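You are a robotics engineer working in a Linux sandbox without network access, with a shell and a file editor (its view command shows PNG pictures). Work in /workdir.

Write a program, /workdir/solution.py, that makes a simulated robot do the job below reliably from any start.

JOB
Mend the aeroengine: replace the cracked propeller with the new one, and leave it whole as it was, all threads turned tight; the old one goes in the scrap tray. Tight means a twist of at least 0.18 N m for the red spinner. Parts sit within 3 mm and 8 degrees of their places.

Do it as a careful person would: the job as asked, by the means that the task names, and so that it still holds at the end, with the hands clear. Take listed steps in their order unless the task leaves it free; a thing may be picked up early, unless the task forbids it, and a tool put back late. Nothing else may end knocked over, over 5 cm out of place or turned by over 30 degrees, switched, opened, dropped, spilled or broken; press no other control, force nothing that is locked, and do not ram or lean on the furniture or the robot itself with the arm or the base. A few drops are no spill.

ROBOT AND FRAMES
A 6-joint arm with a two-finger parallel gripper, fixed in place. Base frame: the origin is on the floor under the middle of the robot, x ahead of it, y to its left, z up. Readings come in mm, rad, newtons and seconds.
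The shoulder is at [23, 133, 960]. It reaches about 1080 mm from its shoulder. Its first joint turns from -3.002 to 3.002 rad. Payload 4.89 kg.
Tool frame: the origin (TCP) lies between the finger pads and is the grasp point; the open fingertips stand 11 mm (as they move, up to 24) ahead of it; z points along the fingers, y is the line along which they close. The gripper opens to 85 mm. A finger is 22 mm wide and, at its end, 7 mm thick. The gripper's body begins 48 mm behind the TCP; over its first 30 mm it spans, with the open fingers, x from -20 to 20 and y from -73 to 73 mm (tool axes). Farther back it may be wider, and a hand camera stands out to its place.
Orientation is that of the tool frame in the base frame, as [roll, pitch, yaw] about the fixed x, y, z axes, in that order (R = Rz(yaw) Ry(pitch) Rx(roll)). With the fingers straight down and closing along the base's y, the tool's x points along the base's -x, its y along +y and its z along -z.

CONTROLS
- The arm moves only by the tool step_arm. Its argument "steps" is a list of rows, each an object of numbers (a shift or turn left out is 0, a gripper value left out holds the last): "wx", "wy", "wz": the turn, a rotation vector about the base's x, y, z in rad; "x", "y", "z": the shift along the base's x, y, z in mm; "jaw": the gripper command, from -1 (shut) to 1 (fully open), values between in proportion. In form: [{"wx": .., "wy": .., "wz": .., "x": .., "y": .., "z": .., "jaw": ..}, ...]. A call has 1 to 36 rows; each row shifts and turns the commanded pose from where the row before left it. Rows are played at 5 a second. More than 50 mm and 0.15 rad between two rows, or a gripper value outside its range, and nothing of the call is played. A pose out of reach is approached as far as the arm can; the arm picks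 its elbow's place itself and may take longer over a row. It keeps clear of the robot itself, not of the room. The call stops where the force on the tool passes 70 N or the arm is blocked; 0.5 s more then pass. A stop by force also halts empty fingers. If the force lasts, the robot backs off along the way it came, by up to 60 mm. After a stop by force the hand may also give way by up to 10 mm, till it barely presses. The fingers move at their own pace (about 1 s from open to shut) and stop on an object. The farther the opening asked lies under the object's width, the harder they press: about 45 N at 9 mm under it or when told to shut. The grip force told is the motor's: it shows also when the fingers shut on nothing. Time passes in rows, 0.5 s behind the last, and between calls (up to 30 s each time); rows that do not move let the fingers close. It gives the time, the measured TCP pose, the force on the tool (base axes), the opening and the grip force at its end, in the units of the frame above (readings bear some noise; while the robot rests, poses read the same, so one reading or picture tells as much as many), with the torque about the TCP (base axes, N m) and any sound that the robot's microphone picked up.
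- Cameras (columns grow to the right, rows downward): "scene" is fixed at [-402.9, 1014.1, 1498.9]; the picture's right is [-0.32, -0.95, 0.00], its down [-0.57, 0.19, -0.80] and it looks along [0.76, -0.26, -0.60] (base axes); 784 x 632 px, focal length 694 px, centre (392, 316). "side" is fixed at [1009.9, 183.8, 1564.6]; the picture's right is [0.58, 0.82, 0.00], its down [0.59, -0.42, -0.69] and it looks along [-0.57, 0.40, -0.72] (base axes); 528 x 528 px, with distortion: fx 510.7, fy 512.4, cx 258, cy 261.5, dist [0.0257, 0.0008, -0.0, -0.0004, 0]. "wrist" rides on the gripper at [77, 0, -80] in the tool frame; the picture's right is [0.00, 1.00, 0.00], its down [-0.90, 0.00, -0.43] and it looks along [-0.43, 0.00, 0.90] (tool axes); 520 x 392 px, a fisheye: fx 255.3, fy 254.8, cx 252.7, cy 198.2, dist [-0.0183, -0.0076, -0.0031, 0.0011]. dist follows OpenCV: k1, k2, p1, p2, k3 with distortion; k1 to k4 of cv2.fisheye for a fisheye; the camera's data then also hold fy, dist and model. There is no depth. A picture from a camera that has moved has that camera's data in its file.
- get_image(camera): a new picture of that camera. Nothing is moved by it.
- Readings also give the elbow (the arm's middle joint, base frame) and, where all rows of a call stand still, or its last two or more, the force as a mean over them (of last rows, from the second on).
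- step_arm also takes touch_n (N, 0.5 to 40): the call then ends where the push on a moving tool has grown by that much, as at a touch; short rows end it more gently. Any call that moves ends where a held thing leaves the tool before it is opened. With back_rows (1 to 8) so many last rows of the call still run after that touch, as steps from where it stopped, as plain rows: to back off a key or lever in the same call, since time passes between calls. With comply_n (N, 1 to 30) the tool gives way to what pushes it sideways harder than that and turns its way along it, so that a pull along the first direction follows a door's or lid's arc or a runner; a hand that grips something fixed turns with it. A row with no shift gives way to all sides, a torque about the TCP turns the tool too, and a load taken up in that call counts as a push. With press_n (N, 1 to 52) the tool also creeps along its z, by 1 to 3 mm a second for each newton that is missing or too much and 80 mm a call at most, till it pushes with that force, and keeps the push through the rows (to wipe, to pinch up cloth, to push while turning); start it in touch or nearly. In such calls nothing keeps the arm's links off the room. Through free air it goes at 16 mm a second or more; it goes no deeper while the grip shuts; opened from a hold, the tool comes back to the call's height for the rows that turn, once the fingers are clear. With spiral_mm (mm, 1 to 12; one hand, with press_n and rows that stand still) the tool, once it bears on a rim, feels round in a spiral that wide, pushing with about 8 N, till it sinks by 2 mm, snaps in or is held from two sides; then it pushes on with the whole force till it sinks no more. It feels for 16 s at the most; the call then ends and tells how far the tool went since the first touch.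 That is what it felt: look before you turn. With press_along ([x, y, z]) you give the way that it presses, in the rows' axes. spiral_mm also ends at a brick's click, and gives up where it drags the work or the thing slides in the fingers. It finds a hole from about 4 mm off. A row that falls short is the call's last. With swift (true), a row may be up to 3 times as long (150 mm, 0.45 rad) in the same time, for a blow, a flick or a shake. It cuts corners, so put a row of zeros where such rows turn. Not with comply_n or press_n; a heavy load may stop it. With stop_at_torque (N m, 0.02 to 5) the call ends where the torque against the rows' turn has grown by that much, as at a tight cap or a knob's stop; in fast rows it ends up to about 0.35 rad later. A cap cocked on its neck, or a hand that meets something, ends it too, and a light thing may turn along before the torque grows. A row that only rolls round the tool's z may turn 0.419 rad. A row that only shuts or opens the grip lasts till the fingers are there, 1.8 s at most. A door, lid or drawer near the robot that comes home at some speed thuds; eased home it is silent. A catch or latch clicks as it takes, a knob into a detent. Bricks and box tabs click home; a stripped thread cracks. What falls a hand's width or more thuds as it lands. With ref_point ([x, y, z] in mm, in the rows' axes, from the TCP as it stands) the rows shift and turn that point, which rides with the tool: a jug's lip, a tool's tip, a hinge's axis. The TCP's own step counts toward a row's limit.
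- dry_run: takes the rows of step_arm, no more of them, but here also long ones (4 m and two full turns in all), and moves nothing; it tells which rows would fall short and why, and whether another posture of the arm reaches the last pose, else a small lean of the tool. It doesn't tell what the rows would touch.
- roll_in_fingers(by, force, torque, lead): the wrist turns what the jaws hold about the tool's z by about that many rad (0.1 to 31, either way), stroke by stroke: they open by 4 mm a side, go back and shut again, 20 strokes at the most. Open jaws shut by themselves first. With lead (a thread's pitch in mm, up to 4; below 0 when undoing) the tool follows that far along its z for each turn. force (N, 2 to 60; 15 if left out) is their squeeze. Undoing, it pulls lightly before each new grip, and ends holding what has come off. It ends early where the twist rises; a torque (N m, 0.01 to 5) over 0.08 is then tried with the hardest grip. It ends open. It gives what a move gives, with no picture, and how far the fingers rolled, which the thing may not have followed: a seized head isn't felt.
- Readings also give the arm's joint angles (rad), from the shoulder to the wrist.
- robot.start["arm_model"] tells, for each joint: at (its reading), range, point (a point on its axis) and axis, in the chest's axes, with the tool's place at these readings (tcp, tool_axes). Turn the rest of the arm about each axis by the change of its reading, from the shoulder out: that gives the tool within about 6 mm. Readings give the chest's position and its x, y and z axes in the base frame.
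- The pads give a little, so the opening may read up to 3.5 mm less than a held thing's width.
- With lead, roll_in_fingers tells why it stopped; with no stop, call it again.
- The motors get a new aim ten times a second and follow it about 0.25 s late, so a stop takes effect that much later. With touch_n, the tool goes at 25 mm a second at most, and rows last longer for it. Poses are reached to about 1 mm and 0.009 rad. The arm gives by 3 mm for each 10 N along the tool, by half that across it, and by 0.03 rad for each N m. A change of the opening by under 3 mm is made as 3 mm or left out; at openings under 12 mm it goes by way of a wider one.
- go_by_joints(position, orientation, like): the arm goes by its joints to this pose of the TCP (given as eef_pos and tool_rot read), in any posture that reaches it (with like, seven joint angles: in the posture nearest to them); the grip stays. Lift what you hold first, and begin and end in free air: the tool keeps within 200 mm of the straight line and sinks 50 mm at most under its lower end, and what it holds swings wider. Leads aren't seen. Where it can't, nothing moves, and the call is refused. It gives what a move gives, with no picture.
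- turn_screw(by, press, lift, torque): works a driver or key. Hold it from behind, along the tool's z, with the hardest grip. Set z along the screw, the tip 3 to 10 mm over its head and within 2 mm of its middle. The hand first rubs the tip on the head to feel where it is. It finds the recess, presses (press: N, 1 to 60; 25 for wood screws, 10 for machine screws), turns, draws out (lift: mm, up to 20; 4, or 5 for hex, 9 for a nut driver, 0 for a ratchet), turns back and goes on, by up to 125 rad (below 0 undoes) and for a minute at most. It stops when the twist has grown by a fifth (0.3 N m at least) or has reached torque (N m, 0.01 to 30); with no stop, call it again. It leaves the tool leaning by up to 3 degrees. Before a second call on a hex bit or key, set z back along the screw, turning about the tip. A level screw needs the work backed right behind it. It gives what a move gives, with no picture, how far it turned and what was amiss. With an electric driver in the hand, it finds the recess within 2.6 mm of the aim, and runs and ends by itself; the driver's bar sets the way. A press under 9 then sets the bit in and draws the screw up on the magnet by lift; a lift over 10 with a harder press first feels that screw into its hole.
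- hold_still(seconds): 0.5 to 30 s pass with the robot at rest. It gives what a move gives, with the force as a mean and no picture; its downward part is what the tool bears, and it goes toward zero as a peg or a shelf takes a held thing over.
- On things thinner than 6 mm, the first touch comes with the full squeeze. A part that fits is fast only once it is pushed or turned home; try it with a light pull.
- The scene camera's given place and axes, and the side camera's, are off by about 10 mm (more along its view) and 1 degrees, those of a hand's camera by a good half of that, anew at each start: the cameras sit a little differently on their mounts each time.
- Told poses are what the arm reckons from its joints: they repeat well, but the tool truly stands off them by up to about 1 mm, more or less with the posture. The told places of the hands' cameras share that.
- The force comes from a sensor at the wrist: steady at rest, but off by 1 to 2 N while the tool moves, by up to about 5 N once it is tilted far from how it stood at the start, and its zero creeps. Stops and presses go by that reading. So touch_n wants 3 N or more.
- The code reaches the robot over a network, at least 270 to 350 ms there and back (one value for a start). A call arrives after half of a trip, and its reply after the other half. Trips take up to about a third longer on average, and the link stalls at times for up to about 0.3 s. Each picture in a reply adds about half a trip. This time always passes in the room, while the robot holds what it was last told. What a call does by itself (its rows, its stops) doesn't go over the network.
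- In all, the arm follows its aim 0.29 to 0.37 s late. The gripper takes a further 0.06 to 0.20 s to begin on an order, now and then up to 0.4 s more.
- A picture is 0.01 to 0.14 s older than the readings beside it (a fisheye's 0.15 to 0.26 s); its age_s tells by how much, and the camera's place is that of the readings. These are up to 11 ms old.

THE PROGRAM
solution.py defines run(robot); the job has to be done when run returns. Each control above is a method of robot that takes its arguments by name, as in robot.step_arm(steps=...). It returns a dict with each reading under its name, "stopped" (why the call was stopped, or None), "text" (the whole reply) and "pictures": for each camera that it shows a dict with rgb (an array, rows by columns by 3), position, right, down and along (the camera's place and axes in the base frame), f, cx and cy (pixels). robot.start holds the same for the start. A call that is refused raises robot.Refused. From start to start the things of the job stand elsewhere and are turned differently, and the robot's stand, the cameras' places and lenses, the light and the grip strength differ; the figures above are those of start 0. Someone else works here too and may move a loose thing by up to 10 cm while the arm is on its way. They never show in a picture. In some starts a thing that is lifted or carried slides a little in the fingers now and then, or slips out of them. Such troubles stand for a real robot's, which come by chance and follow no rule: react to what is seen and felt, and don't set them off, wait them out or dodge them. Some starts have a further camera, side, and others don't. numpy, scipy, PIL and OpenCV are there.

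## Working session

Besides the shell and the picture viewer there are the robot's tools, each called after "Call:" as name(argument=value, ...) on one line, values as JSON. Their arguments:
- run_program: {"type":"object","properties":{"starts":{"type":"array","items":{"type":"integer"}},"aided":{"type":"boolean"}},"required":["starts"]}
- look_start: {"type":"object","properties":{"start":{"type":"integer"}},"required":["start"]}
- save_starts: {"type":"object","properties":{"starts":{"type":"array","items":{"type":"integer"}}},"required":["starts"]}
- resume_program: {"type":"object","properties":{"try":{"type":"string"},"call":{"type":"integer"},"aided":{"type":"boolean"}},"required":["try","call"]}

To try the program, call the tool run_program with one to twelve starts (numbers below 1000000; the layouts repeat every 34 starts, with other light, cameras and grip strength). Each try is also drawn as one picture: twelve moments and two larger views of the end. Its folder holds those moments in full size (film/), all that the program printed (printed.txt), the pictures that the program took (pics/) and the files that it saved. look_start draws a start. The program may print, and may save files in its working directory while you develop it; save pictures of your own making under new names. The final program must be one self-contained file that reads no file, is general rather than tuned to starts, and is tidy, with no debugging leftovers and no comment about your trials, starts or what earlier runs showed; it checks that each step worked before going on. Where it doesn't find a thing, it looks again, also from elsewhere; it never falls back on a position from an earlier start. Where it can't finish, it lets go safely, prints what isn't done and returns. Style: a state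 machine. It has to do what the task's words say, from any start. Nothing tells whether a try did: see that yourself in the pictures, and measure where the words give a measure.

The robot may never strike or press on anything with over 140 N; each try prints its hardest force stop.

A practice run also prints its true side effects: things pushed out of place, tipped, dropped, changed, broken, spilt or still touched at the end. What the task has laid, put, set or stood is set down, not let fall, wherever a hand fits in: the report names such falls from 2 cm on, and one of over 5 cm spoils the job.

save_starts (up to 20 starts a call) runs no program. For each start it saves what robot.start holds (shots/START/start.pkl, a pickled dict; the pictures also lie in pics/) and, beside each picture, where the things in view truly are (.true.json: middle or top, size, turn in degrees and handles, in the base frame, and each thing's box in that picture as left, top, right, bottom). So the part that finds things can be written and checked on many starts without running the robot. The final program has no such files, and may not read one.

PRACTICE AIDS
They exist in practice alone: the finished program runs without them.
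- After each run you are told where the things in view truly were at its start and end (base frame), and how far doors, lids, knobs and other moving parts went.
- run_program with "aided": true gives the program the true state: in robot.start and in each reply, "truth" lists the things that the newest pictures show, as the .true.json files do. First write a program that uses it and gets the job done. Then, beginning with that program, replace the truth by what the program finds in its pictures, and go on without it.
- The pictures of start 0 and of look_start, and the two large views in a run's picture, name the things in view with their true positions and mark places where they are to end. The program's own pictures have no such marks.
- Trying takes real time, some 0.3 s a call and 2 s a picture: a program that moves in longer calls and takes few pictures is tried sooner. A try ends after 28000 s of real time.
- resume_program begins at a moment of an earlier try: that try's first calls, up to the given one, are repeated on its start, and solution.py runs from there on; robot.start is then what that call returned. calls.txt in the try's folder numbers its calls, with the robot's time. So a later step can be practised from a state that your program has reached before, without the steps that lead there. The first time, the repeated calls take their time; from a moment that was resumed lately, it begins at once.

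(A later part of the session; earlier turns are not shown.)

```bash
cd /workdir && cat src/00_head* src/05_hand* src/10_view* src/20_fit*
```

```text
"""Replaces the cracked propeller of a model aeroengine.

The hand camera finds the things by colour and fits their outlines; it is calibrated on the spot against the mat
and the engine. A state machine takes spinner, hub plate and cracked propeller off, lays the propeller in the scrap
tray, and mounts the new propeller, the plate and the spinner. Lengths are in mm, angles in rad.
"""
from dataclasses import dataclass
from functools import lru_cache
from itertools import product

import cv2
import numpy as np
from scipy.spatial.transform import Rotation


class Trouble(Exception):
    """A step did not work; the job looks again and goes on from what it finds."""


# ---------------------------------------------------------------- geometry

UP = np.array([0.0, 0.0, 1.0])


def unit(v):
    v = np.asarray(v, float)
    return v / np.linalg.norm(v, axis=-1, keepdims=True)


def turn(rotvec):
    return Rotation.from_rotvec(rotvec).as_matrix()


def about_z(angle):
    return turn([0.0, 0.0, angle])


def angle_of(axes):
    return Rotation.from_matrix(axes).as_rotvec()


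def tipping(start, end):
    """The shortest turn that takes one direction into another."""
    axis = np.cross(start, end)
    size = np.linalg.norm(axis)
    return axis / max(size, 1e-9) * np.arctan2(size, start @ end)


def wrap(angle, period=2 * np.pi):
    return (angle + period / 2) % period - period / 2


class Pose:
    def __init__(self, place, axes=None):
        self.place = np.array(place, float)
        self.axes = np.eye(3) if axes is None else np.array(axes, float)

    def __matmul__(self, other):
        return Pose(self.out(other.place), self.axes @ other.axes)

    def inverse(self):
        return Pose(-self.place @ self.axes, self.axes.T)

    def out(self, points):
        return np.asarray(points, float) @ self.axes.T + self.place

    def into(self, points):
        return (np.asarray(points, float) - self.place) @ self.axes

    def nudged(self, change, axes=None):
        """Shifted and turned about its origin, along `axes` (its own if left out)."""
        axes = self.axes if axes is None else axes
        change = np.asarray(change, float)
        return Pose(self.place + axes @ change[:3], turn(axes @ change[3:]) @ self.axes)

    def shifted(self, shift):
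        return Pose(self.place + shift, self.axes)

    def at_height(self, z):
        return Pose([*self.place[:2], z], self.axes)

    def backed(self, distance):
        return self.shifted(-distance * self.axes[:, 2])

    def levelled(self, share=1.0):
        return Pose(self.place, turn(share * tipping(self.axes[:, 2], UP)) @ self.axes)

    def apart(self, other):
        """The level distance to another pose."""
        return np.linalg.norm((self.place - other.place)[:2])

    @property
    def yaw(self):
        return np.arctan2(self.axes[1, 0], self.axes[0, 0])

    @property
    def tilt(self):
        return np.arccos(min(1.0, abs(self.axes[2, 2])))


def ring(radius, z, count, x=0.0):
    angle = np.arange(count) * 2 * np.pi / count
    return np.stack([x + radius * np.cos(angle), radius * np.sin(angle), np.full(count, float(z))], -1)


def sides(corners):
    return list(zip(corners, np.roll(corners, -1, 0)))


def rectangle(half):
    return sides(np.array([(-1, -1), (1, -1), (1, 1), (-1, 1)]) * half)


def dotted(lines, spacing):
    return np.vstack([np.linspace(start, end, int(np.linalg.norm(end - start) / spacing) + 1, endpoint=False)
                      for start, end in lines])


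# ---------------------------------------------------------------- shape of the hand

DOWN = np.diag([1.0, -1.0, -1.0])
FULL_GAP = 85.0
# Balls (x, y, z, radius) round the gripper's body and the camera.
HAND_BALLS = np.array([(0, 0, -105, 45), (0, 0, -135, 45), (0, 0, -170, 46), (0, 0, -205, 48), (0, 0, -242, 52),
                       (78, 0, -92, 27), (52, 0, -104, 26)], float)


def fingertip(gap):
    """How far the fingertips stand ahead of the TCP at this opening."""
    return 24.0 - 57.2 * (1 - np.sqrt(1 - ((gap / 2 - 6.2) / 57.2) ** 2))


def finger_pieces(gap):
    """Points on the convex pieces of the fingers and the palm, in the tool frame; the two fingertips come first."""
    pad, tip, knuckle = gap / 2, fingertip(gap), 61 + 0.14 * gap
    outlines = [
        (11, [(pad, tip), (pad + 7.5, tip), (pad + 7.5, tip - 38), (pad, tip - 38)]),
        (14, [(pad + 1, tip - 38), (pad + 14, tip - 36), (pad + 31, tip - 50), (pad + 1, tip - 52)]),
        (14, [(pad + 31, tip - 50), (knuckle, -70), (knuckle, -82), (30, -85), (pad + 10, tip - 52)]),
        (20, [(pad, tip - 42), (pad + 12, tip - 42), (20, -80), (6, -80)]),
        (20, [(0, -63), (42, -63), (42, -85), (0, -85)])]
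    return [np.array([(x, side * y, z) for x in np.linspace(-half, half, 4)
                      for y, z in dotted(sides(np.array(outline, float)), 8)])
            for half, outline in outlines for side in (-1, 1)]


@lru_cache(maxsize=None)
def hand_balls(gap):
    points = np.vstack(finger_pieces(gap))
    return np.vstack([np.column_stack([points, np.zeros(len(points))]), HAND_BALLS])


def fingertip_corners(gap):
    """The corners of both fingertips, finger by finger."""
    return np.array([[(x, side * (gap / 2 + y), fingertip(gap)) for x in (-11, 11) for y in (0, 7.5)]
                     for side in (-1, 1)])


# ---------------------------------------------------------------- cameras

class View:
    """A picture with its camera; `mount` corrects the told place (shift and turn, camera axes)."""

    def __init__(self, picture, mount=np.zeros(6)):
        self.smooth = cv2.GaussianBlur(np.asarray(picture["rgb"], np.float32), (0, 0), 0.8)
        self.focal = np.array([picture["f"], picture.get("fy", picture["f"])], float)
        self.middle = np.array([picture["cx"], picture["cy"]], float) - 0.5
        self.fisheye = picture.get("model") == "fisheye"
        self.dist = np.zeros(5)
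        if picture.get("dist") is not None:
            self.dist[:len(picture["dist"])] = picture["dist"]
        axes = np.array([picture["right"], picture["down"], picture["along"]], float).T
        self.told = Pose(picture["position"], Rotation.from_matrix(axes).as_matrix())
        self.camera = self.told.nudged(mount)
        self.valid = np.ones(self.smooth.shape[:2], np.uint8)
        if self.fisheye:
            rows, cols = np.indices(self.valid.shape)
            self.valid[np.hypot(cols - self.middle[0], rows - self.middle[1]) > 1.02 * self.focal[0]] = 0

    def hide(self, points):
        """Marks what a convex body covers as not valid."""
        outline = cv2.convexHull(self.project(points).astype(np.float32))
        cv2.fillConvexPoly(self.valid, np.round(outline).astype(np.int32), 0)

    def _stretch(self, angle):
        k, a2 = self.dist, angle * angle
        return 1 + a2 * (k[0] + a2 * (k[1] + a2 * (k[2] + a2 * k[3])))

    def project(self, points):
        c = self.camera.into(points)
        if self.fisheye:
            radius = np.maximum(np.hypot(c[..., 0], c[..., 1]), 1e-9)
            angle = np.arctan2(radius, c[..., 2])
            flat = c[..., :2] * (angle * self._stretch(np.minimum(angle, 1.4)) / radius)[..., None]
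        else:
            flat = c[..., :2] / np.maximum(c[..., 2:], 1e-3)
            r2 = np.minimum((flat ** 2).sum(-1, keepdims=True), 1.0)
            flat = flat * (1 + r2 * (self.dist[0] + r2 * self.dist[1]))
        return flat * self.focal + self.middle

    @staticmethod
    def sample(image, pixels):
        pixels = np.clip(np.asarray(pixels), -1e4, 1e4).astype(np.float32)
        lead = pixels.shape[:-1]
        flat = pixels.reshape(-1, 2)
        padded = np.pad(flat, ((0, 512 - len(flat) % 512), (0, 0))).reshape(-1, 512, 2)
        values = cv2.remap(image, padded, None, cv2.INTER_LINEAR)
        return values.reshape((-1,) + image.shape[2:])[:len(flat)].reshape(lead + image.shape[2:])

    def sees(self, points):
        return self.sample(self.valid, self.project(points)) > 0

    def colours(self, points):
        return self.sample(self.smooth, self.project(points))


# ---------------------------------------------------------------- fitting outlines to pictures

ANY, DARKER = np.zeros(3), -np.ones(3) / 2
REDDER, TEALER = np.array([0.7, -1.4, 0.0]), np.array([-1.5, 1.5, 0.0])
OPPONENT = np.array([[0.4, 0.4, 0.4], [1.0, -1.0, 0.0], [0.4, 0.4, -0.8]]).T


def edge(points, along, tint=ANY):
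    """Rows of edge points, their direction (inside on the left) and the colour step expected inward."""
    return np.hstack(np.broadcast_arrays(points, along, tint))


def line_edge(start, end, count, tint=ANY):
    start, end = np.array(start, float), np.array(end, float)
    return edge(start + np.outer((np.arange(count) + 0.5) / count, end - start), unit(end - start), tint)


def ring_edge(radius, z, count, x=0.0, tint=ANY):
    return edge(ring(radius, z, count, x), np.cross(UP, ring(1, 0, count)), tint)


def convex_edge(cloud, eye, count, tint):
    """The silhouette of a convex body about the origin."""
    look = unit(-eye)
    first = unit(np.cross(look, [0.3, 0.9, 0.1]))
    side = ring(1, 0, count)[:, :2] @ np.array([first, np.cross(first, look)])
    offset = cloud - eye
    points = cloud[np.argmax((offset @ side.T) / (offset @ look)[:, None], 0)]
    return edge(points, np.cross(side, look), tint)


class Sighting:
    """A model's edges as one picture shows them, and the colour edges that lie near them."""

    def __init__(self, view, model, pose, reach):
        edges = model(pose.into(view.camera.place))
        self.count = len(edges)
        edges = edges[view.sees(pose.out(edges[:, :3]))]
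        self.view, self.points = view, edges[:, :3]
        pixels = view.project(pose.out(self.points))
        along = view.project(pose.out(self.points + 0.1 * edges[:, 3:6])) - pixels
        self.normals = unit(along[:, ::-1] * [-1, 1] + 1e-12)
        steps = np.arange(-np.ceil(2 * reach) - 3, np.ceil(2 * reach) + 4) / 2
        colours = view.sample(view.smooth, pixels[:, None] + steps[:, None] * self.normals[:, None])
        step = colours[:, :-4] - colours[:, 4:]
        tinted = np.einsum("ndc,nc->nd", step, edges[:, 6:])
        strength = np.where(edges[:, 6:].any(1, keepdims=True), tinted, np.linalg.norm(step @ OPPONENT, axis=-1))
        strength = strength / (colours.mean((1, 2))[:, None] + 25)
        left, here, right = strength[:, :-2], strength[:, 1:-1], strength[:, 2:]
        offsets = steps[3:-3] + 0.25 * (right - left) / np.maximum(2 * here - left - right, 1e-9)
        worth = np.where((here > left) & (here >= right), np.clip(here, 0, None), 0)
        worth = worth / (worth + 0.12)
        best = np.argmax(worth * np.exp(-0.5 * (steps[3:-3] / (0.7 * reach)) ** 2), 1)[:, None]
        self.weights = np.take_along_axis(worth, best, 1)[:, 0]
        self.offsets = np.where(self.weights > 0, np.take_along_axis(offsets, best, 1)[:, 0], 0)
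        self.targets = (pixels * self.normals).sum(1) + self.offsets

    def misses(self, pose):
        return (self.view.project(pose.out(self.points)) * self.normals).sum(1) - self.targets


def fit_edges(layout, spread, reaches):
    """Finds the numbers x, each about 0 by `spread`, for which layout(x) = [(view, model, pose)] fits best.

    Returns x and the share of the edges that the pictures confirm.
    """
    spread = np.array(spread, float)
    free = np.flatnonzero(spread)
    x = np.zeros(len(spread))

    def misses(at):
        return np.concatenate([seen.misses(pose) for seen, (_, _, pose) in zip(sightings, layout(at))])

    for reach in reaches:
        sightings = [Sighting(view, model, pose, reach) for view, model, pose in layout(x)]
        trust = np.concatenate([seen.weights for seen in sightings])
        if len(trust) < 8:
            return x, 0.0
        miss = misses(x)
        slopes = np.stack([(misses(x + 1e-3 * spread * np.eye(len(x))[k]) - miss) / 1e-3 for k in free], 1)
        change = np.zeros(len(free))
        for scale in np.geomspace(reach, max(0.5, reach / 5), 6):
            weighted = slopes.T * trust ** 2 / (1 + ((miss + slopes @ change) / scale) ** 2) ** 2
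            change = -np.linalg.solve(weighted @ slopes + np.eye(len(free)), weighted @ miss + x[free] / spread[free])
        x[free] += change * spread[free]
    sightings = [Sighting(view, model, pose, 1.5) for view, model, pose in layout(x)]
    confirmed = np.concatenate([np.minimum(seen.weights / 0.55, 1) * (np.abs(seen.offsets) < 1) for seen in sightings])
    return x, confirmed.sum() / max(len(confirmed), 0.6 * sightings[0].count)


def fit_pose(views, model, guess, spread, axes=None, reaches=(6, 4, 3, 2, 1.5)):
    x, quality = fit_edges(lambda x: [(view, model, guess.nudged(x, axes)) for view in views], spread, reaches)
    return guess.nudged(x, axes), quality
```

```bash
cd /workdir && cat src/30_models* src/40_find* src/50_arm* src/60_world*
```

```text
# ---------------------------------------------------------------- shapes of the things

MAT_HALF, MAT_THICK = np.array([275.0, 110.0]), 9.0
TRAY_HALF, TRAY_HEIGHT, TRAY_FLOOR = np.array([102.0, 44.5]), 24.0, 4.0
LEAFLET_LONG, LEAFLET_DEEP, LEAFLET_TOP = 420.0, 193.0, np.array([140.0, 262.0])
SPINNER_RADIUS, SPINNER_HALF = 15.0, 17.7
PLATE_RADIUS, PLATE_HALF = 17.0, 4.5
BLADE_REACH, HUB_HALF = 84.0, np.array([16.0, 13.0, 7.0])
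HUB_HOLES = ((4.4, 14, 0), (2.4, 8, -11), (2.4, 8, 11))
# Sections of a blade: distance from the middle, half chord, half thickness, pitch angle.
BLADE = np.array([[20, 8.8, 4.0, 0.67], [30, 10.0, 3.0, 0.55], [42, 12.3, 2.4, 0.43], [55, 12.7, 2.0, 0.35],
                  [68, 11.1, 1.8, 0.27], [76, 8.6, 1.7, 0.25], [82, 4.2, 1.6, 0.22]])
# The engine, from the middle of its foot.
CYLINDER_STEP = 2 * np.pi / 7
FOOT_RADIUS, FLANGE_TOP, SHAFT_TOP = 66.3, 88.0, 122.0
ROCKER_PLACE, ROCKER_HALF = np.array([74.9, 7.0, 65.0]), np.array([3.0, 3.7])


def slab_edge(half, low, high, eye, tint):
    edges = []
    for start, end in rectangle(half):
        along = unit(end - start)
        z = low if (eye[:2] - start) @ [along[1], -along[0]] > 0 else high
        edges.append(line_edge([*start, z], [*end, z], int(np.linalg.norm(end - start) / 15), tint))
    return np.vstack(edges)


def mat_model(eye):
    return slab_edge(MAT_HALF, -MAT_THICK, 0.0, eye, TEALER)


def tray_model(eye):
    return slab_edge(TRAY_HALF, 0.0, TRAY_HEIGHT, eye, ANY)


def leaflet_model(eye):
    """From the front corner next to the mat; x points to the mat, y to the back."""
    return np.vstack([line_edge([0, 0, 0], [0, LEAFLET_DEEP, 0], 16), line_edge([-150, 0, 4], [0, 0, 4], 10),
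                      line_edge([0, 0, 4], [0, *(0.7 * LEAFLET_TOP)], 12)])


def rocker_edges():
    """The bright caps at the ends of the seven cylinders."""
    rows = []
    for k, side in product(range(7), (-1, 1)):
        rocker = Pose(np.zeros(3), about_z(k * CYLINDER_STEP)) @ Pose(ROCKER_PLACE * [1, side, 1])
        rows += [line_edge(rocker.out([*start, 0]), rocker.out([*end, 0]), 2, -DARKER)
                 for start, end in rectangle(ROCKER_HALF)[:3]]
    return np.vstack(rows)


ROCKER_EDGES = rocker_edges()


def engine_model(eye):
    foot = ring_edge(FOOT_RADIUS, 2.5, 49, tint=-TEALER)
    return np.vstack([ROCKER_EDGES, foot[foot[:, :2] @ eye[:2] > -1000]])


SPINNER_SKIN = np.vstack([ring(SPINNER_RADIUS, -SPINNER_HALF, 48)] + [
    ring(SPINNER_RADIUS * np.cos(a) ** 1.3, SPINNER_HALF - 23.4 * (1 - np.sin(a)), 48)
    for a in np.linspace(0, np.pi / 2, 14)])


def spinner_model(eye):
    return convex_edge(SPINNER_SKIN, eye, 40, REDDER)


def plate_model(eye):
    return np.vstack([ring_edge(PLATE_RADIUS, PLATE_HALF, 36), ring_edge(4.3, PLATE_HALF, 14)])


def blade_skin():
    """Rings of points round both blades."""
    reach = np.linspace(BLADE[0, 0], BLADE[-1, 0], 16)
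    chord, thick, pitch = (np.interp(reach, BLADE[:, 0], BLADE[:, k])[:, None] for k in (1, 2, 3))
    circle = ring(1, 0, 24)
    across = (chord * circle[:, 0] + 1j * thick * circle[:, 1]) * np.exp(1j * pitch)
    one = np.stack(np.broadcast_arrays(reach[:, None], across.real, across.imag), -1)
    return np.stack([one, one * [-1, -1, 1]])


BLADE_SKIN = blade_skin()


def blades_model(eye):
    side = np.cross([1, 0, 0], -eye)
    edges = []
    for blade in BLADE_SKIN:
        offset = blade - eye
        bearing = (offset @ side) / -(offset[..., 1:] @ eye[1:])
        for pick, way in ((bearing.argmax(1), -1), (bearing.argmin(1), 1)):
            points = blade[np.arange(len(blade)), pick]
            along = unit(np.gradient(points, axis=0))
            edges.append(edge(points, way * along * np.sign(along[:, :1])))
        end = np.sign(blade[0, 0, 0])
        edges += 3 * [edge([[end * BLADE_REACH, 0, 0]], [0, end, 0])]
    return np.vstack(edges)


def propeller_model(eye):
    top = HUB_HALF[2]
    edges = [blades_model(eye)]
    if eye[2] > 0.25 * np.linalg.norm(eye):
        edges += [ring_edge(radius, top, count, x, DARKER) for radius, count, x in HUB_HOLES]
    for start, end in rectangle(HUB_HALF[:2]):
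        edges.append(line_edge([*start, top], [*end, top], 8))
        if start[1] == end[1] and eye[1] / start[1] > 1:
            edges.append(line_edge([*start, -top], [*end, -top], 8))
    return np.vstack(edges)


# ---------------------------------------------------------------- finding things by colour and outline

# Colours: log(red / green), log(blue / green), and how far each may be off.
TEAL, WOOD, GREY = (-0.32, -0.10, 0.22, 0.22), (0.37, -0.47, 0.16, 0.20), (0.08, -0.10, 0.14, 0.18)
RED, YELLOW = (1.30, -0.25, 0.55, 0.50), (0.24, -1.25, 0.20, 0.52)
OCHRE, BROWN, PALE = (0.32, -0.60, 0.15, 0.22), (0.42, -0.32, 0.15, 0.13), (0.14, -0.20, 0.12, 0.14)


def likeness(rgb, colour):
    chroma = np.log((rgb[..., ::2] + 4) / (rgb[..., 1:2] + 4))
    return 1 / (1 + (((chroma - colour[:2]) / colour[2:]) ** 2).sum(-1) ** 2)


def patch(xs, ys, mirrored=False):
    points = np.array(list(product(xs, ys)), float)
    return np.vstack([points, -points]) if mirrored else points


def rings(*radii):
    return np.vstack([ring(radius, 0, 24)[:, :2] for radius in radii])


def spokes(radii, widths, phase):
    return np.vstack([patch(radii, widths) @ about_z((k + phase) * CYLINDER_STEP)[:2, :2].T for k in range(7)])


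def propeller_pattern(body, tips):
    reach = np.arange(10, 68, 4)
    return [(patch((73, 76, 79), (-2, 0, 2), True), tips, 0.6), (patch(reach, (-4, 0, 4), True), body, 0.4),
            (patch(reach, (-22, -18, 18, 22), True), body, -0.2), (patch((72, 78), (-18, 18), True), tips, -0.4)]


@dataclass(frozen=True, eq=False)
class Kind:
    """How a thing looks: its edges, and patches of colour (points, colour, weight) at `height` over its origin."""
    name: str
    model: object
    pattern: list
    height: float
    period: float = 0.0
    step: float = 2.0


MAT_FACE = patch(np.arange(-265, 266, 10), np.arange(-100, 101, 10))
MAT = Kind("mat", mat_model, [(MAT_FACE, TEAL, 1), (MAT_FACE, WOOD, -1),
                              (dotted(rectangle(MAT_HALF + 15), 10), TEAL, -1)], 0, np.pi, 10)
TRAY = Kind("scrap tray", tray_model, [(patch(np.arange(-95, 96, 10), np.arange(-38, 39, 9.5)), GREY, 1),
                                       (dotted(rectangle(TRAY_HALF + 14), 10), GREY, -1)], TRAY_HEIGHT / 2, np.pi, 4)
LEAFLET = Kind("leaflet", leaflet_model, [
    (patch((-25, -15, -5), np.arange(5, 190, 8)), GREY, 1), (patch((5, 12), np.arange(-10, 200, 8)), GREY, -0.7),
    (patch(np.arange(-60, 0, 8), (-14, -6)), GREY, -0.3)], 0, 2 * np.pi, 3)
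ENGINE = Kind("engine", engine_model, [(spokes((40, 50, 60, 70), (-6, 0, 6), 0), GREY, 1),
                                       (spokes((60, 70, 80), (-6, 0, 6), 0.5), GREY, -1)], 60, CYLINDER_STEP)
SPINNER = Kind("spinner", spinner_model, [(rings(4, 8, 12), RED, 1), (rings(26), RED, -1)], 0)
PLATE = Kind("hub plate", plate_model, [(rings(8, 11, 14), GREY, 1), (rings(23), GREY, -1)], PLATE_HALF)
OLD = Kind("cracked propeller", propeller_model, propeller_pattern(BROWN, PALE), 1, np.pi)
NEW = Kind("new propeller", propeller_model, propeller_pattern(OCHRE, YELLOW), 1, np.pi)


def colour_match(views, kind, pose):
    """How well the pictures show the thing's colours there, from 0 to 1."""
    total = 0.0
    for points, colour, weight in kind.pattern:
        points = pose.out(np.column_stack([points, np.full(len(points), kind.height)]))
        values = np.concatenate([likeness(view.colours(points[view.sees(points)]), colour) for view in views])
        total += weight * values.sum() / max(len(values), len(points) / 2)
    return total


def candidates(views, kind, middle, half, count, yaws=None):
    """The level poses within `half` of the pose `middle`, along its axes, whose colours match best."""
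    size = max(np.abs(points).max() for points, _, _ in kind.pattern)
    xs, ys = (np.arange(-reach - size, reach + size, kind.step) for reach in half)
    cells = np.stack([*np.meshgrid(xs, ys), np.zeros((len(ys), len(xs)))], -1)
    points = middle.out(cells) + kind.height * UP
    above = [(view.colours(points), view.sees(points)) for view in views]
    seen = np.maximum(sum(valid for _, valid in above), 1)
    maps = {colour: (sum(likeness(rgb, colour) * valid for rgb, valid in above) / seen).astype(np.float32)
            for _, colour, _ in kind.pattern}
    if yaws is None:
        yaws = np.arange(0, kind.period or 1e-3, min(0.06, 2 * kind.step / size))
    centre = int(1.2 * size / kind.step) + 2
    scores = np.zeros((len(yaws),) + seen.shape, np.float32)
    for (k, yaw), colour in product(enumerate(yaws), maps):
        kernel = np.zeros((2 * centre + 1, 2 * centre + 1), np.float32)
        for spots, _, weight in (part for part in kind.pattern if part[1] == colour):
            cols, rows = np.round(about_z(yaw)[:2, :2] @ spots.T / kind.step).astype(int) + centre
            np.add.at(kernel, (rows, cols), weight / len(spots))
        scores[k] += cv2.filter2D(maps[colour], -1, kernel, borderType=cv2.BORDER_CONSTANT)
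    best = np.where((np.abs(cells[..., :2]) <= half).all(-1), scores.max(0), 0)
    found = []
    while len(found) < count and best.max() > 0.15:
        cell = np.unravel_index(best.argmax(), best.shape)
        found.append(middle @ Pose(cells[cell], about_z(yaws[scores[(slice(None), *cell)].argmax()])))
        best[np.linalg.norm(cells - cells[cell], axis=-1) < 20] = 0
    return found


# ---------------------------------------------------------------- the arm

UPPER_ARM, FOREARM, WRIST_SIDE, WRIST_BEND, WRIST_TO_TCP = 425.0, 392.0, 134.0, 100.0, 242.0
ROLL_LIMIT = 2.85


class Arm:
    def __init__(self, robot):
        self.robot = robot
        start = robot.start
        self.shoulder = np.add(start["chest position"], start["arm_model"]["point"][0])
        self.read(start)
        self.camera_on_tool = self.tool.inverse() @ View(start["pictures"]["wrist"]).told
        self.mount = np.zeros(6)

    def read(self, reply):
        self.tool = Pose(reply["eef_pos"], Rotation.from_euler("xyz", reply["tool_rot"]).as_matrix())
        self.gap = float(np.clip(reply["finger_gap"], 0, FULL_GAP))
        self.moment = np.array(reply["moment"])
        return reply["stopped"]

    def look(self):
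        view = View(self.robot.get_image(camera="wrist")["pictures"]["wrist"], self.mount)
        self.tool = view.told @ self.camera_on_tool.inverse()
        for piece in finger_pieces(self.gap):
            view.hide(self.tool.out(piece))
        return view

    def swing(self, place):
        """The first joint's angle that puts the wrist there."""
        x, y = (place - self.shoulder)[:2]
        return np.arctan2(y, x) - np.arcsin(WRIST_SIDE / max(np.hypot(x, y), WRIST_SIDE))

    def posture(self, tool):
        """Reach to spare, the last joint's angle, and balls round wrist and forearm."""
        along = tool.axes[:, 2]
        wrist = tool.place - WRIST_TO_TCP * along
        left = about_z(self.swing(wrist))[:, 1]
        outward = unit(np.cross(along, left))
        bend = wrist - WRIST_BEND * outward
        end = bend - WRIST_SIDE * left
        span = np.linalg.norm(end - self.shoulder)
        back = (self.shoulder - end) / span
        rise = np.arccos(np.clip((span ** 2 + FOREARM ** 2 - UPPER_ARM ** 2) / (2 * span * FOREARM), -1, 1))
        elbow = end + FOREARM * (turn(rise * left) @ back)
        centres = np.vstack([np.linspace(wrist, bend, 3), np.linspace(bend, end, 4), np.linspace(end, elbow, 10)])
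        roll = np.arctan2(np.cross(-outward, tool.axes[:, 0]) @ -along, -outward @ tool.axes[:, 0])
        return UPPER_ARM + FOREARM - span, roll, np.column_stack([centres, np.full(len(centres), 48.0)])

    def upright(self, place, roll=0.0):
        """The tool straight down, with the camera toward the robot and then turned by `roll`."""
        place = np.array(place, float)
        return Pose(place, about_z(self.swing(place) + np.pi + roll) @ DOWN)

    def way(self, start, goal, step, turn_step):
        """Poses on the line to the goal, turning the way round that the last joint allows."""
        leans = [tipping(-UP, pose.axes[:, 2]) for pose in (start, goal)]
        yaws = [Pose(pose.place, turn(-lean) @ pose.axes).yaw for pose, lean in zip((start, goal), leans)]
        expected = self.posture(goal)[1] - self.posture(start)[1] + wrap(self.swing(goal.place) - self.swing(start.place))
        spin = expected + wrap(yaws[1] - yaws[0] - expected)
        count = int(max(np.linalg.norm(goal.place - start.place) / step,
                        (abs(spin) + np.linalg.norm(leans[1] - leans[0])) / turn_step)) + 1
        return [Pose(start.place + t * (goal.place - start.place),
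                     turn(leans[0] + t * (leans[1] - leans[0])) @ about_z(yaws[0] + t * spin) @ DOWN)
                for t in np.arange(1, count + 1) / count]

    def move(self, goal, step=30.0, **guards):
        """Goes straight to the goal; returns why it stopped short, if it did."""
        poses = [self.tool] + self.way(self.tool, goal, step, min(0.14, step / 100))
        rows = [dict(zip(("x", "y", "z", "wx", "wy", "wz"),
                         map(float, [*(after.place - before.place), *angle_of(after.axes @ before.axes.T)])))
                for before, after in zip(poses, poses[1:])] + [{"x": 0.0}]
        for first in range(0, len(rows), 36):
            stopped = self.read(self.robot.step_arm(steps=rows[first:first + 36], **guards))
            if stopped:
                return stopped
        return None

    def go(self, goal, step=30.0, **guards):
        stopped = self.move(goal, step, **guards)
        if stopped:
            raise Trouble(f"a move was cut short ({stopped})")

    def settle(self, goal):
        """Goes the last bit, and once more if the arm stands off."""
        for _ in range(3):
            if np.linalg.norm(goal.place - self.tool.place) < 0.4 and \
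                    np.linalg.norm(angle_of(goal.axes @ self.tool.axes.T)) < 0.006:
                return
            self.go(goal, 8)

    def feel(self, distance, force=4.0):
        """Goes down until it touches; tells whether it did."""
        stopped = self.move(self.tool.shifted(-distance * UP), 2.0, touch_n=force)
        if stopped and "held thing left" in stopped:
            raise Trouble("the part left the fingers")
        return bool(stopped)

    def set_gap(self, gap):
        self.read(self.robot.step_arm(steps=[{"jaw": float(2 * gap / FULL_GAP - 1)}]))
        self.read(self.robot.step_arm(steps=[{"x": 0.0}]))

    def roll(self, direction, squeeze, torque):
        """Turns what the jaws hold along its thread until the robot tells of an end."""
        for _ in range(4):
            stopped = self.read(self.robot.roll_in_fingers(
                by=31 * direction, force=squeeze, torque=torque, lead=THREAD_PITCH * direction))
            if stopped:
                return stopped
        return "it turns without end"


# ---------------------------------------------------------------- what stands where

THREAD_PITCH = 1.25
WORK_AREA = MAT_HALF + 50


@dataclass(frozen=True, eq=False)
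class Part:
    """A part of the stack: its looks, half sizes, points on it, and the height of its middle on the engine."""
    kind: Kind
    half: np.ndarray
    skin: np.ndarray
    seat: float

    @property
    def round(self):
        return not self.kind.period


PROPELLER_SKIN = np.vstack([BLADE_SKIN[:, ::3, ::6].reshape(-1, 3), list(product((-1, 1), repeat=3)) * HUB_HALF])
OLD_PROPELLER, NEW_PROPELLER = (Part(kind, HUB_HALF, PROPELLER_SKIN, FLANGE_TOP + HUB_HALF[2]) for kind in (OLD, NEW))
HUB_PLATE = Part(PLATE, np.array([PLATE_RADIUS, PLATE_RADIUS, PLATE_HALF]),
                 np.vstack([ring(PLATE_RADIUS, z, 12) for z in (-PLATE_HALF, PLATE_HALF)]),
                 FLANGE_TOP + 2 * HUB_HALF[2] + PLATE_HALF)
RED_SPINNER = Part(SPINNER, np.array([SPINNER_RADIUS, SPINNER_RADIUS, SPINNER_HALF]),
                   SPINNER_SKIN.reshape(-1, 48, 3)[::2, ::4].reshape(-1, 3),
                   HUB_PLATE.seat + PLATE_HALF + SPINNER_HALF)
MENDED = [NEW_PROPELLER, HUB_PLATE, RED_SPINNER]


def outside(excess):
    return np.linalg.norm(np.maximum(excess, 0), axis=-1) + np.minimum(excess.max(-1), 0)


def box(pose, middle, half):
    return lambda points: outside(np.abs(pose.into(points) - middle) - half)


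def post(pose, radius, low, high):
    def distance(points):
        x, y, z = pose.into(points).T
        return outside(np.stack([np.hypot(x, y) - radius, np.maximum(z - high, low - z)], -1))
    return distance


def wedge(pose):
    def distance(points):
        x, y, z = pose.into(points).T
        front = (z * LEAFLET_TOP[0] - y * LEAFLET_TOP[1]) / np.linalg.norm(LEAFLET_TOP)
        back = ((y - LEAFLET_DEEP) * LEAFLET_TOP[1] + z * (LEAFLET_DEEP - LEAFLET_TOP[0])) / np.linalg.norm(LEAFLET_TOP)
        return outside(np.stack([np.maximum(x, -x - LEAFLET_LONG), np.maximum(front, back), z - LEAFLET_TOP[1]], -1)) - 6
    return distance


class World:
    """The poses of the things as last seen, and the parts that sit on the engine."""

    def __init__(self):
        self.mat = self.tray = self.leaflet = self.engine = None
        self.pin_angle = 0.0
        self.stack = [OLD_PROPELLER, HUB_PLATE, RED_SPINNER]
        self.loose = {}

    @property
    def level(self):
        return self.mat.place[2]

    def seat(self, part):
        return self.engine @ Pose(part.seat * UP, about_z(self.pin_angle))

    def pose_of(self, part):
        return self.seat(part) if part in self.stack else self.loose.get(part)

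    def in_tray(self, part):
        pose = self.loose.get(part)
        return pose is not None and (np.abs(self.tray.into(pose.out(part.skin))[:, :2]) < TRAY_HALF).all()

    def floor(self, points, border=0.0):
        """The height of the bench, the mat or the tray's floor under each point."""
        on_mat, in_tray = ((np.abs(pose.into(points)[..., :2]) < half).all(-1)
                           for pose, half in ((self.mat, MAT_HALF + border), (self.tray, TRAY_HALF)))
        return self.level + np.where(in_tray, TRAY_FLOOR, np.where(on_mat, 0, -MAT_THICK))

    def obstacles(self, but=None):
        """Distance functions of everything that the hand has to keep off."""
        engine = self.engine
        solids = [post(engine, FOOT_RADIUS, 0, 16), post(engine, 35, 0, 76), post(engine, 18, 0, FLANGE_TOP),
                  post(engine, 4, 0, SHAFT_TOP)]
        solids += [box(engine.nudged([0, 0, 0, 0, 0, k * CYLINDER_STEP]), (54, 0, 50), (25, 14, 19)) for k in range(7)]
        if self.tray:
            solids += [box(self.tray, (*(0.97 * (start + end) / 2), 0), (*(np.abs(end - start) / 2 + 2), TRAY_HEIGHT))
                       for start, end in rectangle(TRAY_HALF)]
        if self.leaflet:
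            solids.append(wedge(self.leaflet))
        for part in {*self.stack, *self.loose} - {but}:
            pose, (_, wide, high) = self.pose_of(part), part.half
            solids.append(post(pose, wide, -high, high) if part.round else box(pose, 0, (BLADE_REACH, wide, high)))
        return solids

    def resting(self, part, pose):
        """The pose level on whatever lies under it."""
        return pose.levelled().at_height(self.floor(pose.place) + part.half[2])

    def near_mat_edge(self, pose):
        return abs((np.abs(self.mat.into(pose.place)[:2]) - MAT_HALF).max()) < 22


def best_fit(views, kind, guesses, spread, axes=None, reaches=(6, 4, 3, 2, 1.5), least=0.55, colour=0.2):
    """The best of the fits from these guesses, if the pictures bear it out."""
    best = None
    for guess in guesses:
        pose, quality = fit_pose(views, kind.model, guess, spread, axes, reaches)
        if quality > least and colour_match(views, kind, pose) > colour:
            best, least = pose, quality
            if quality > 0.85:
                break
    return best
```

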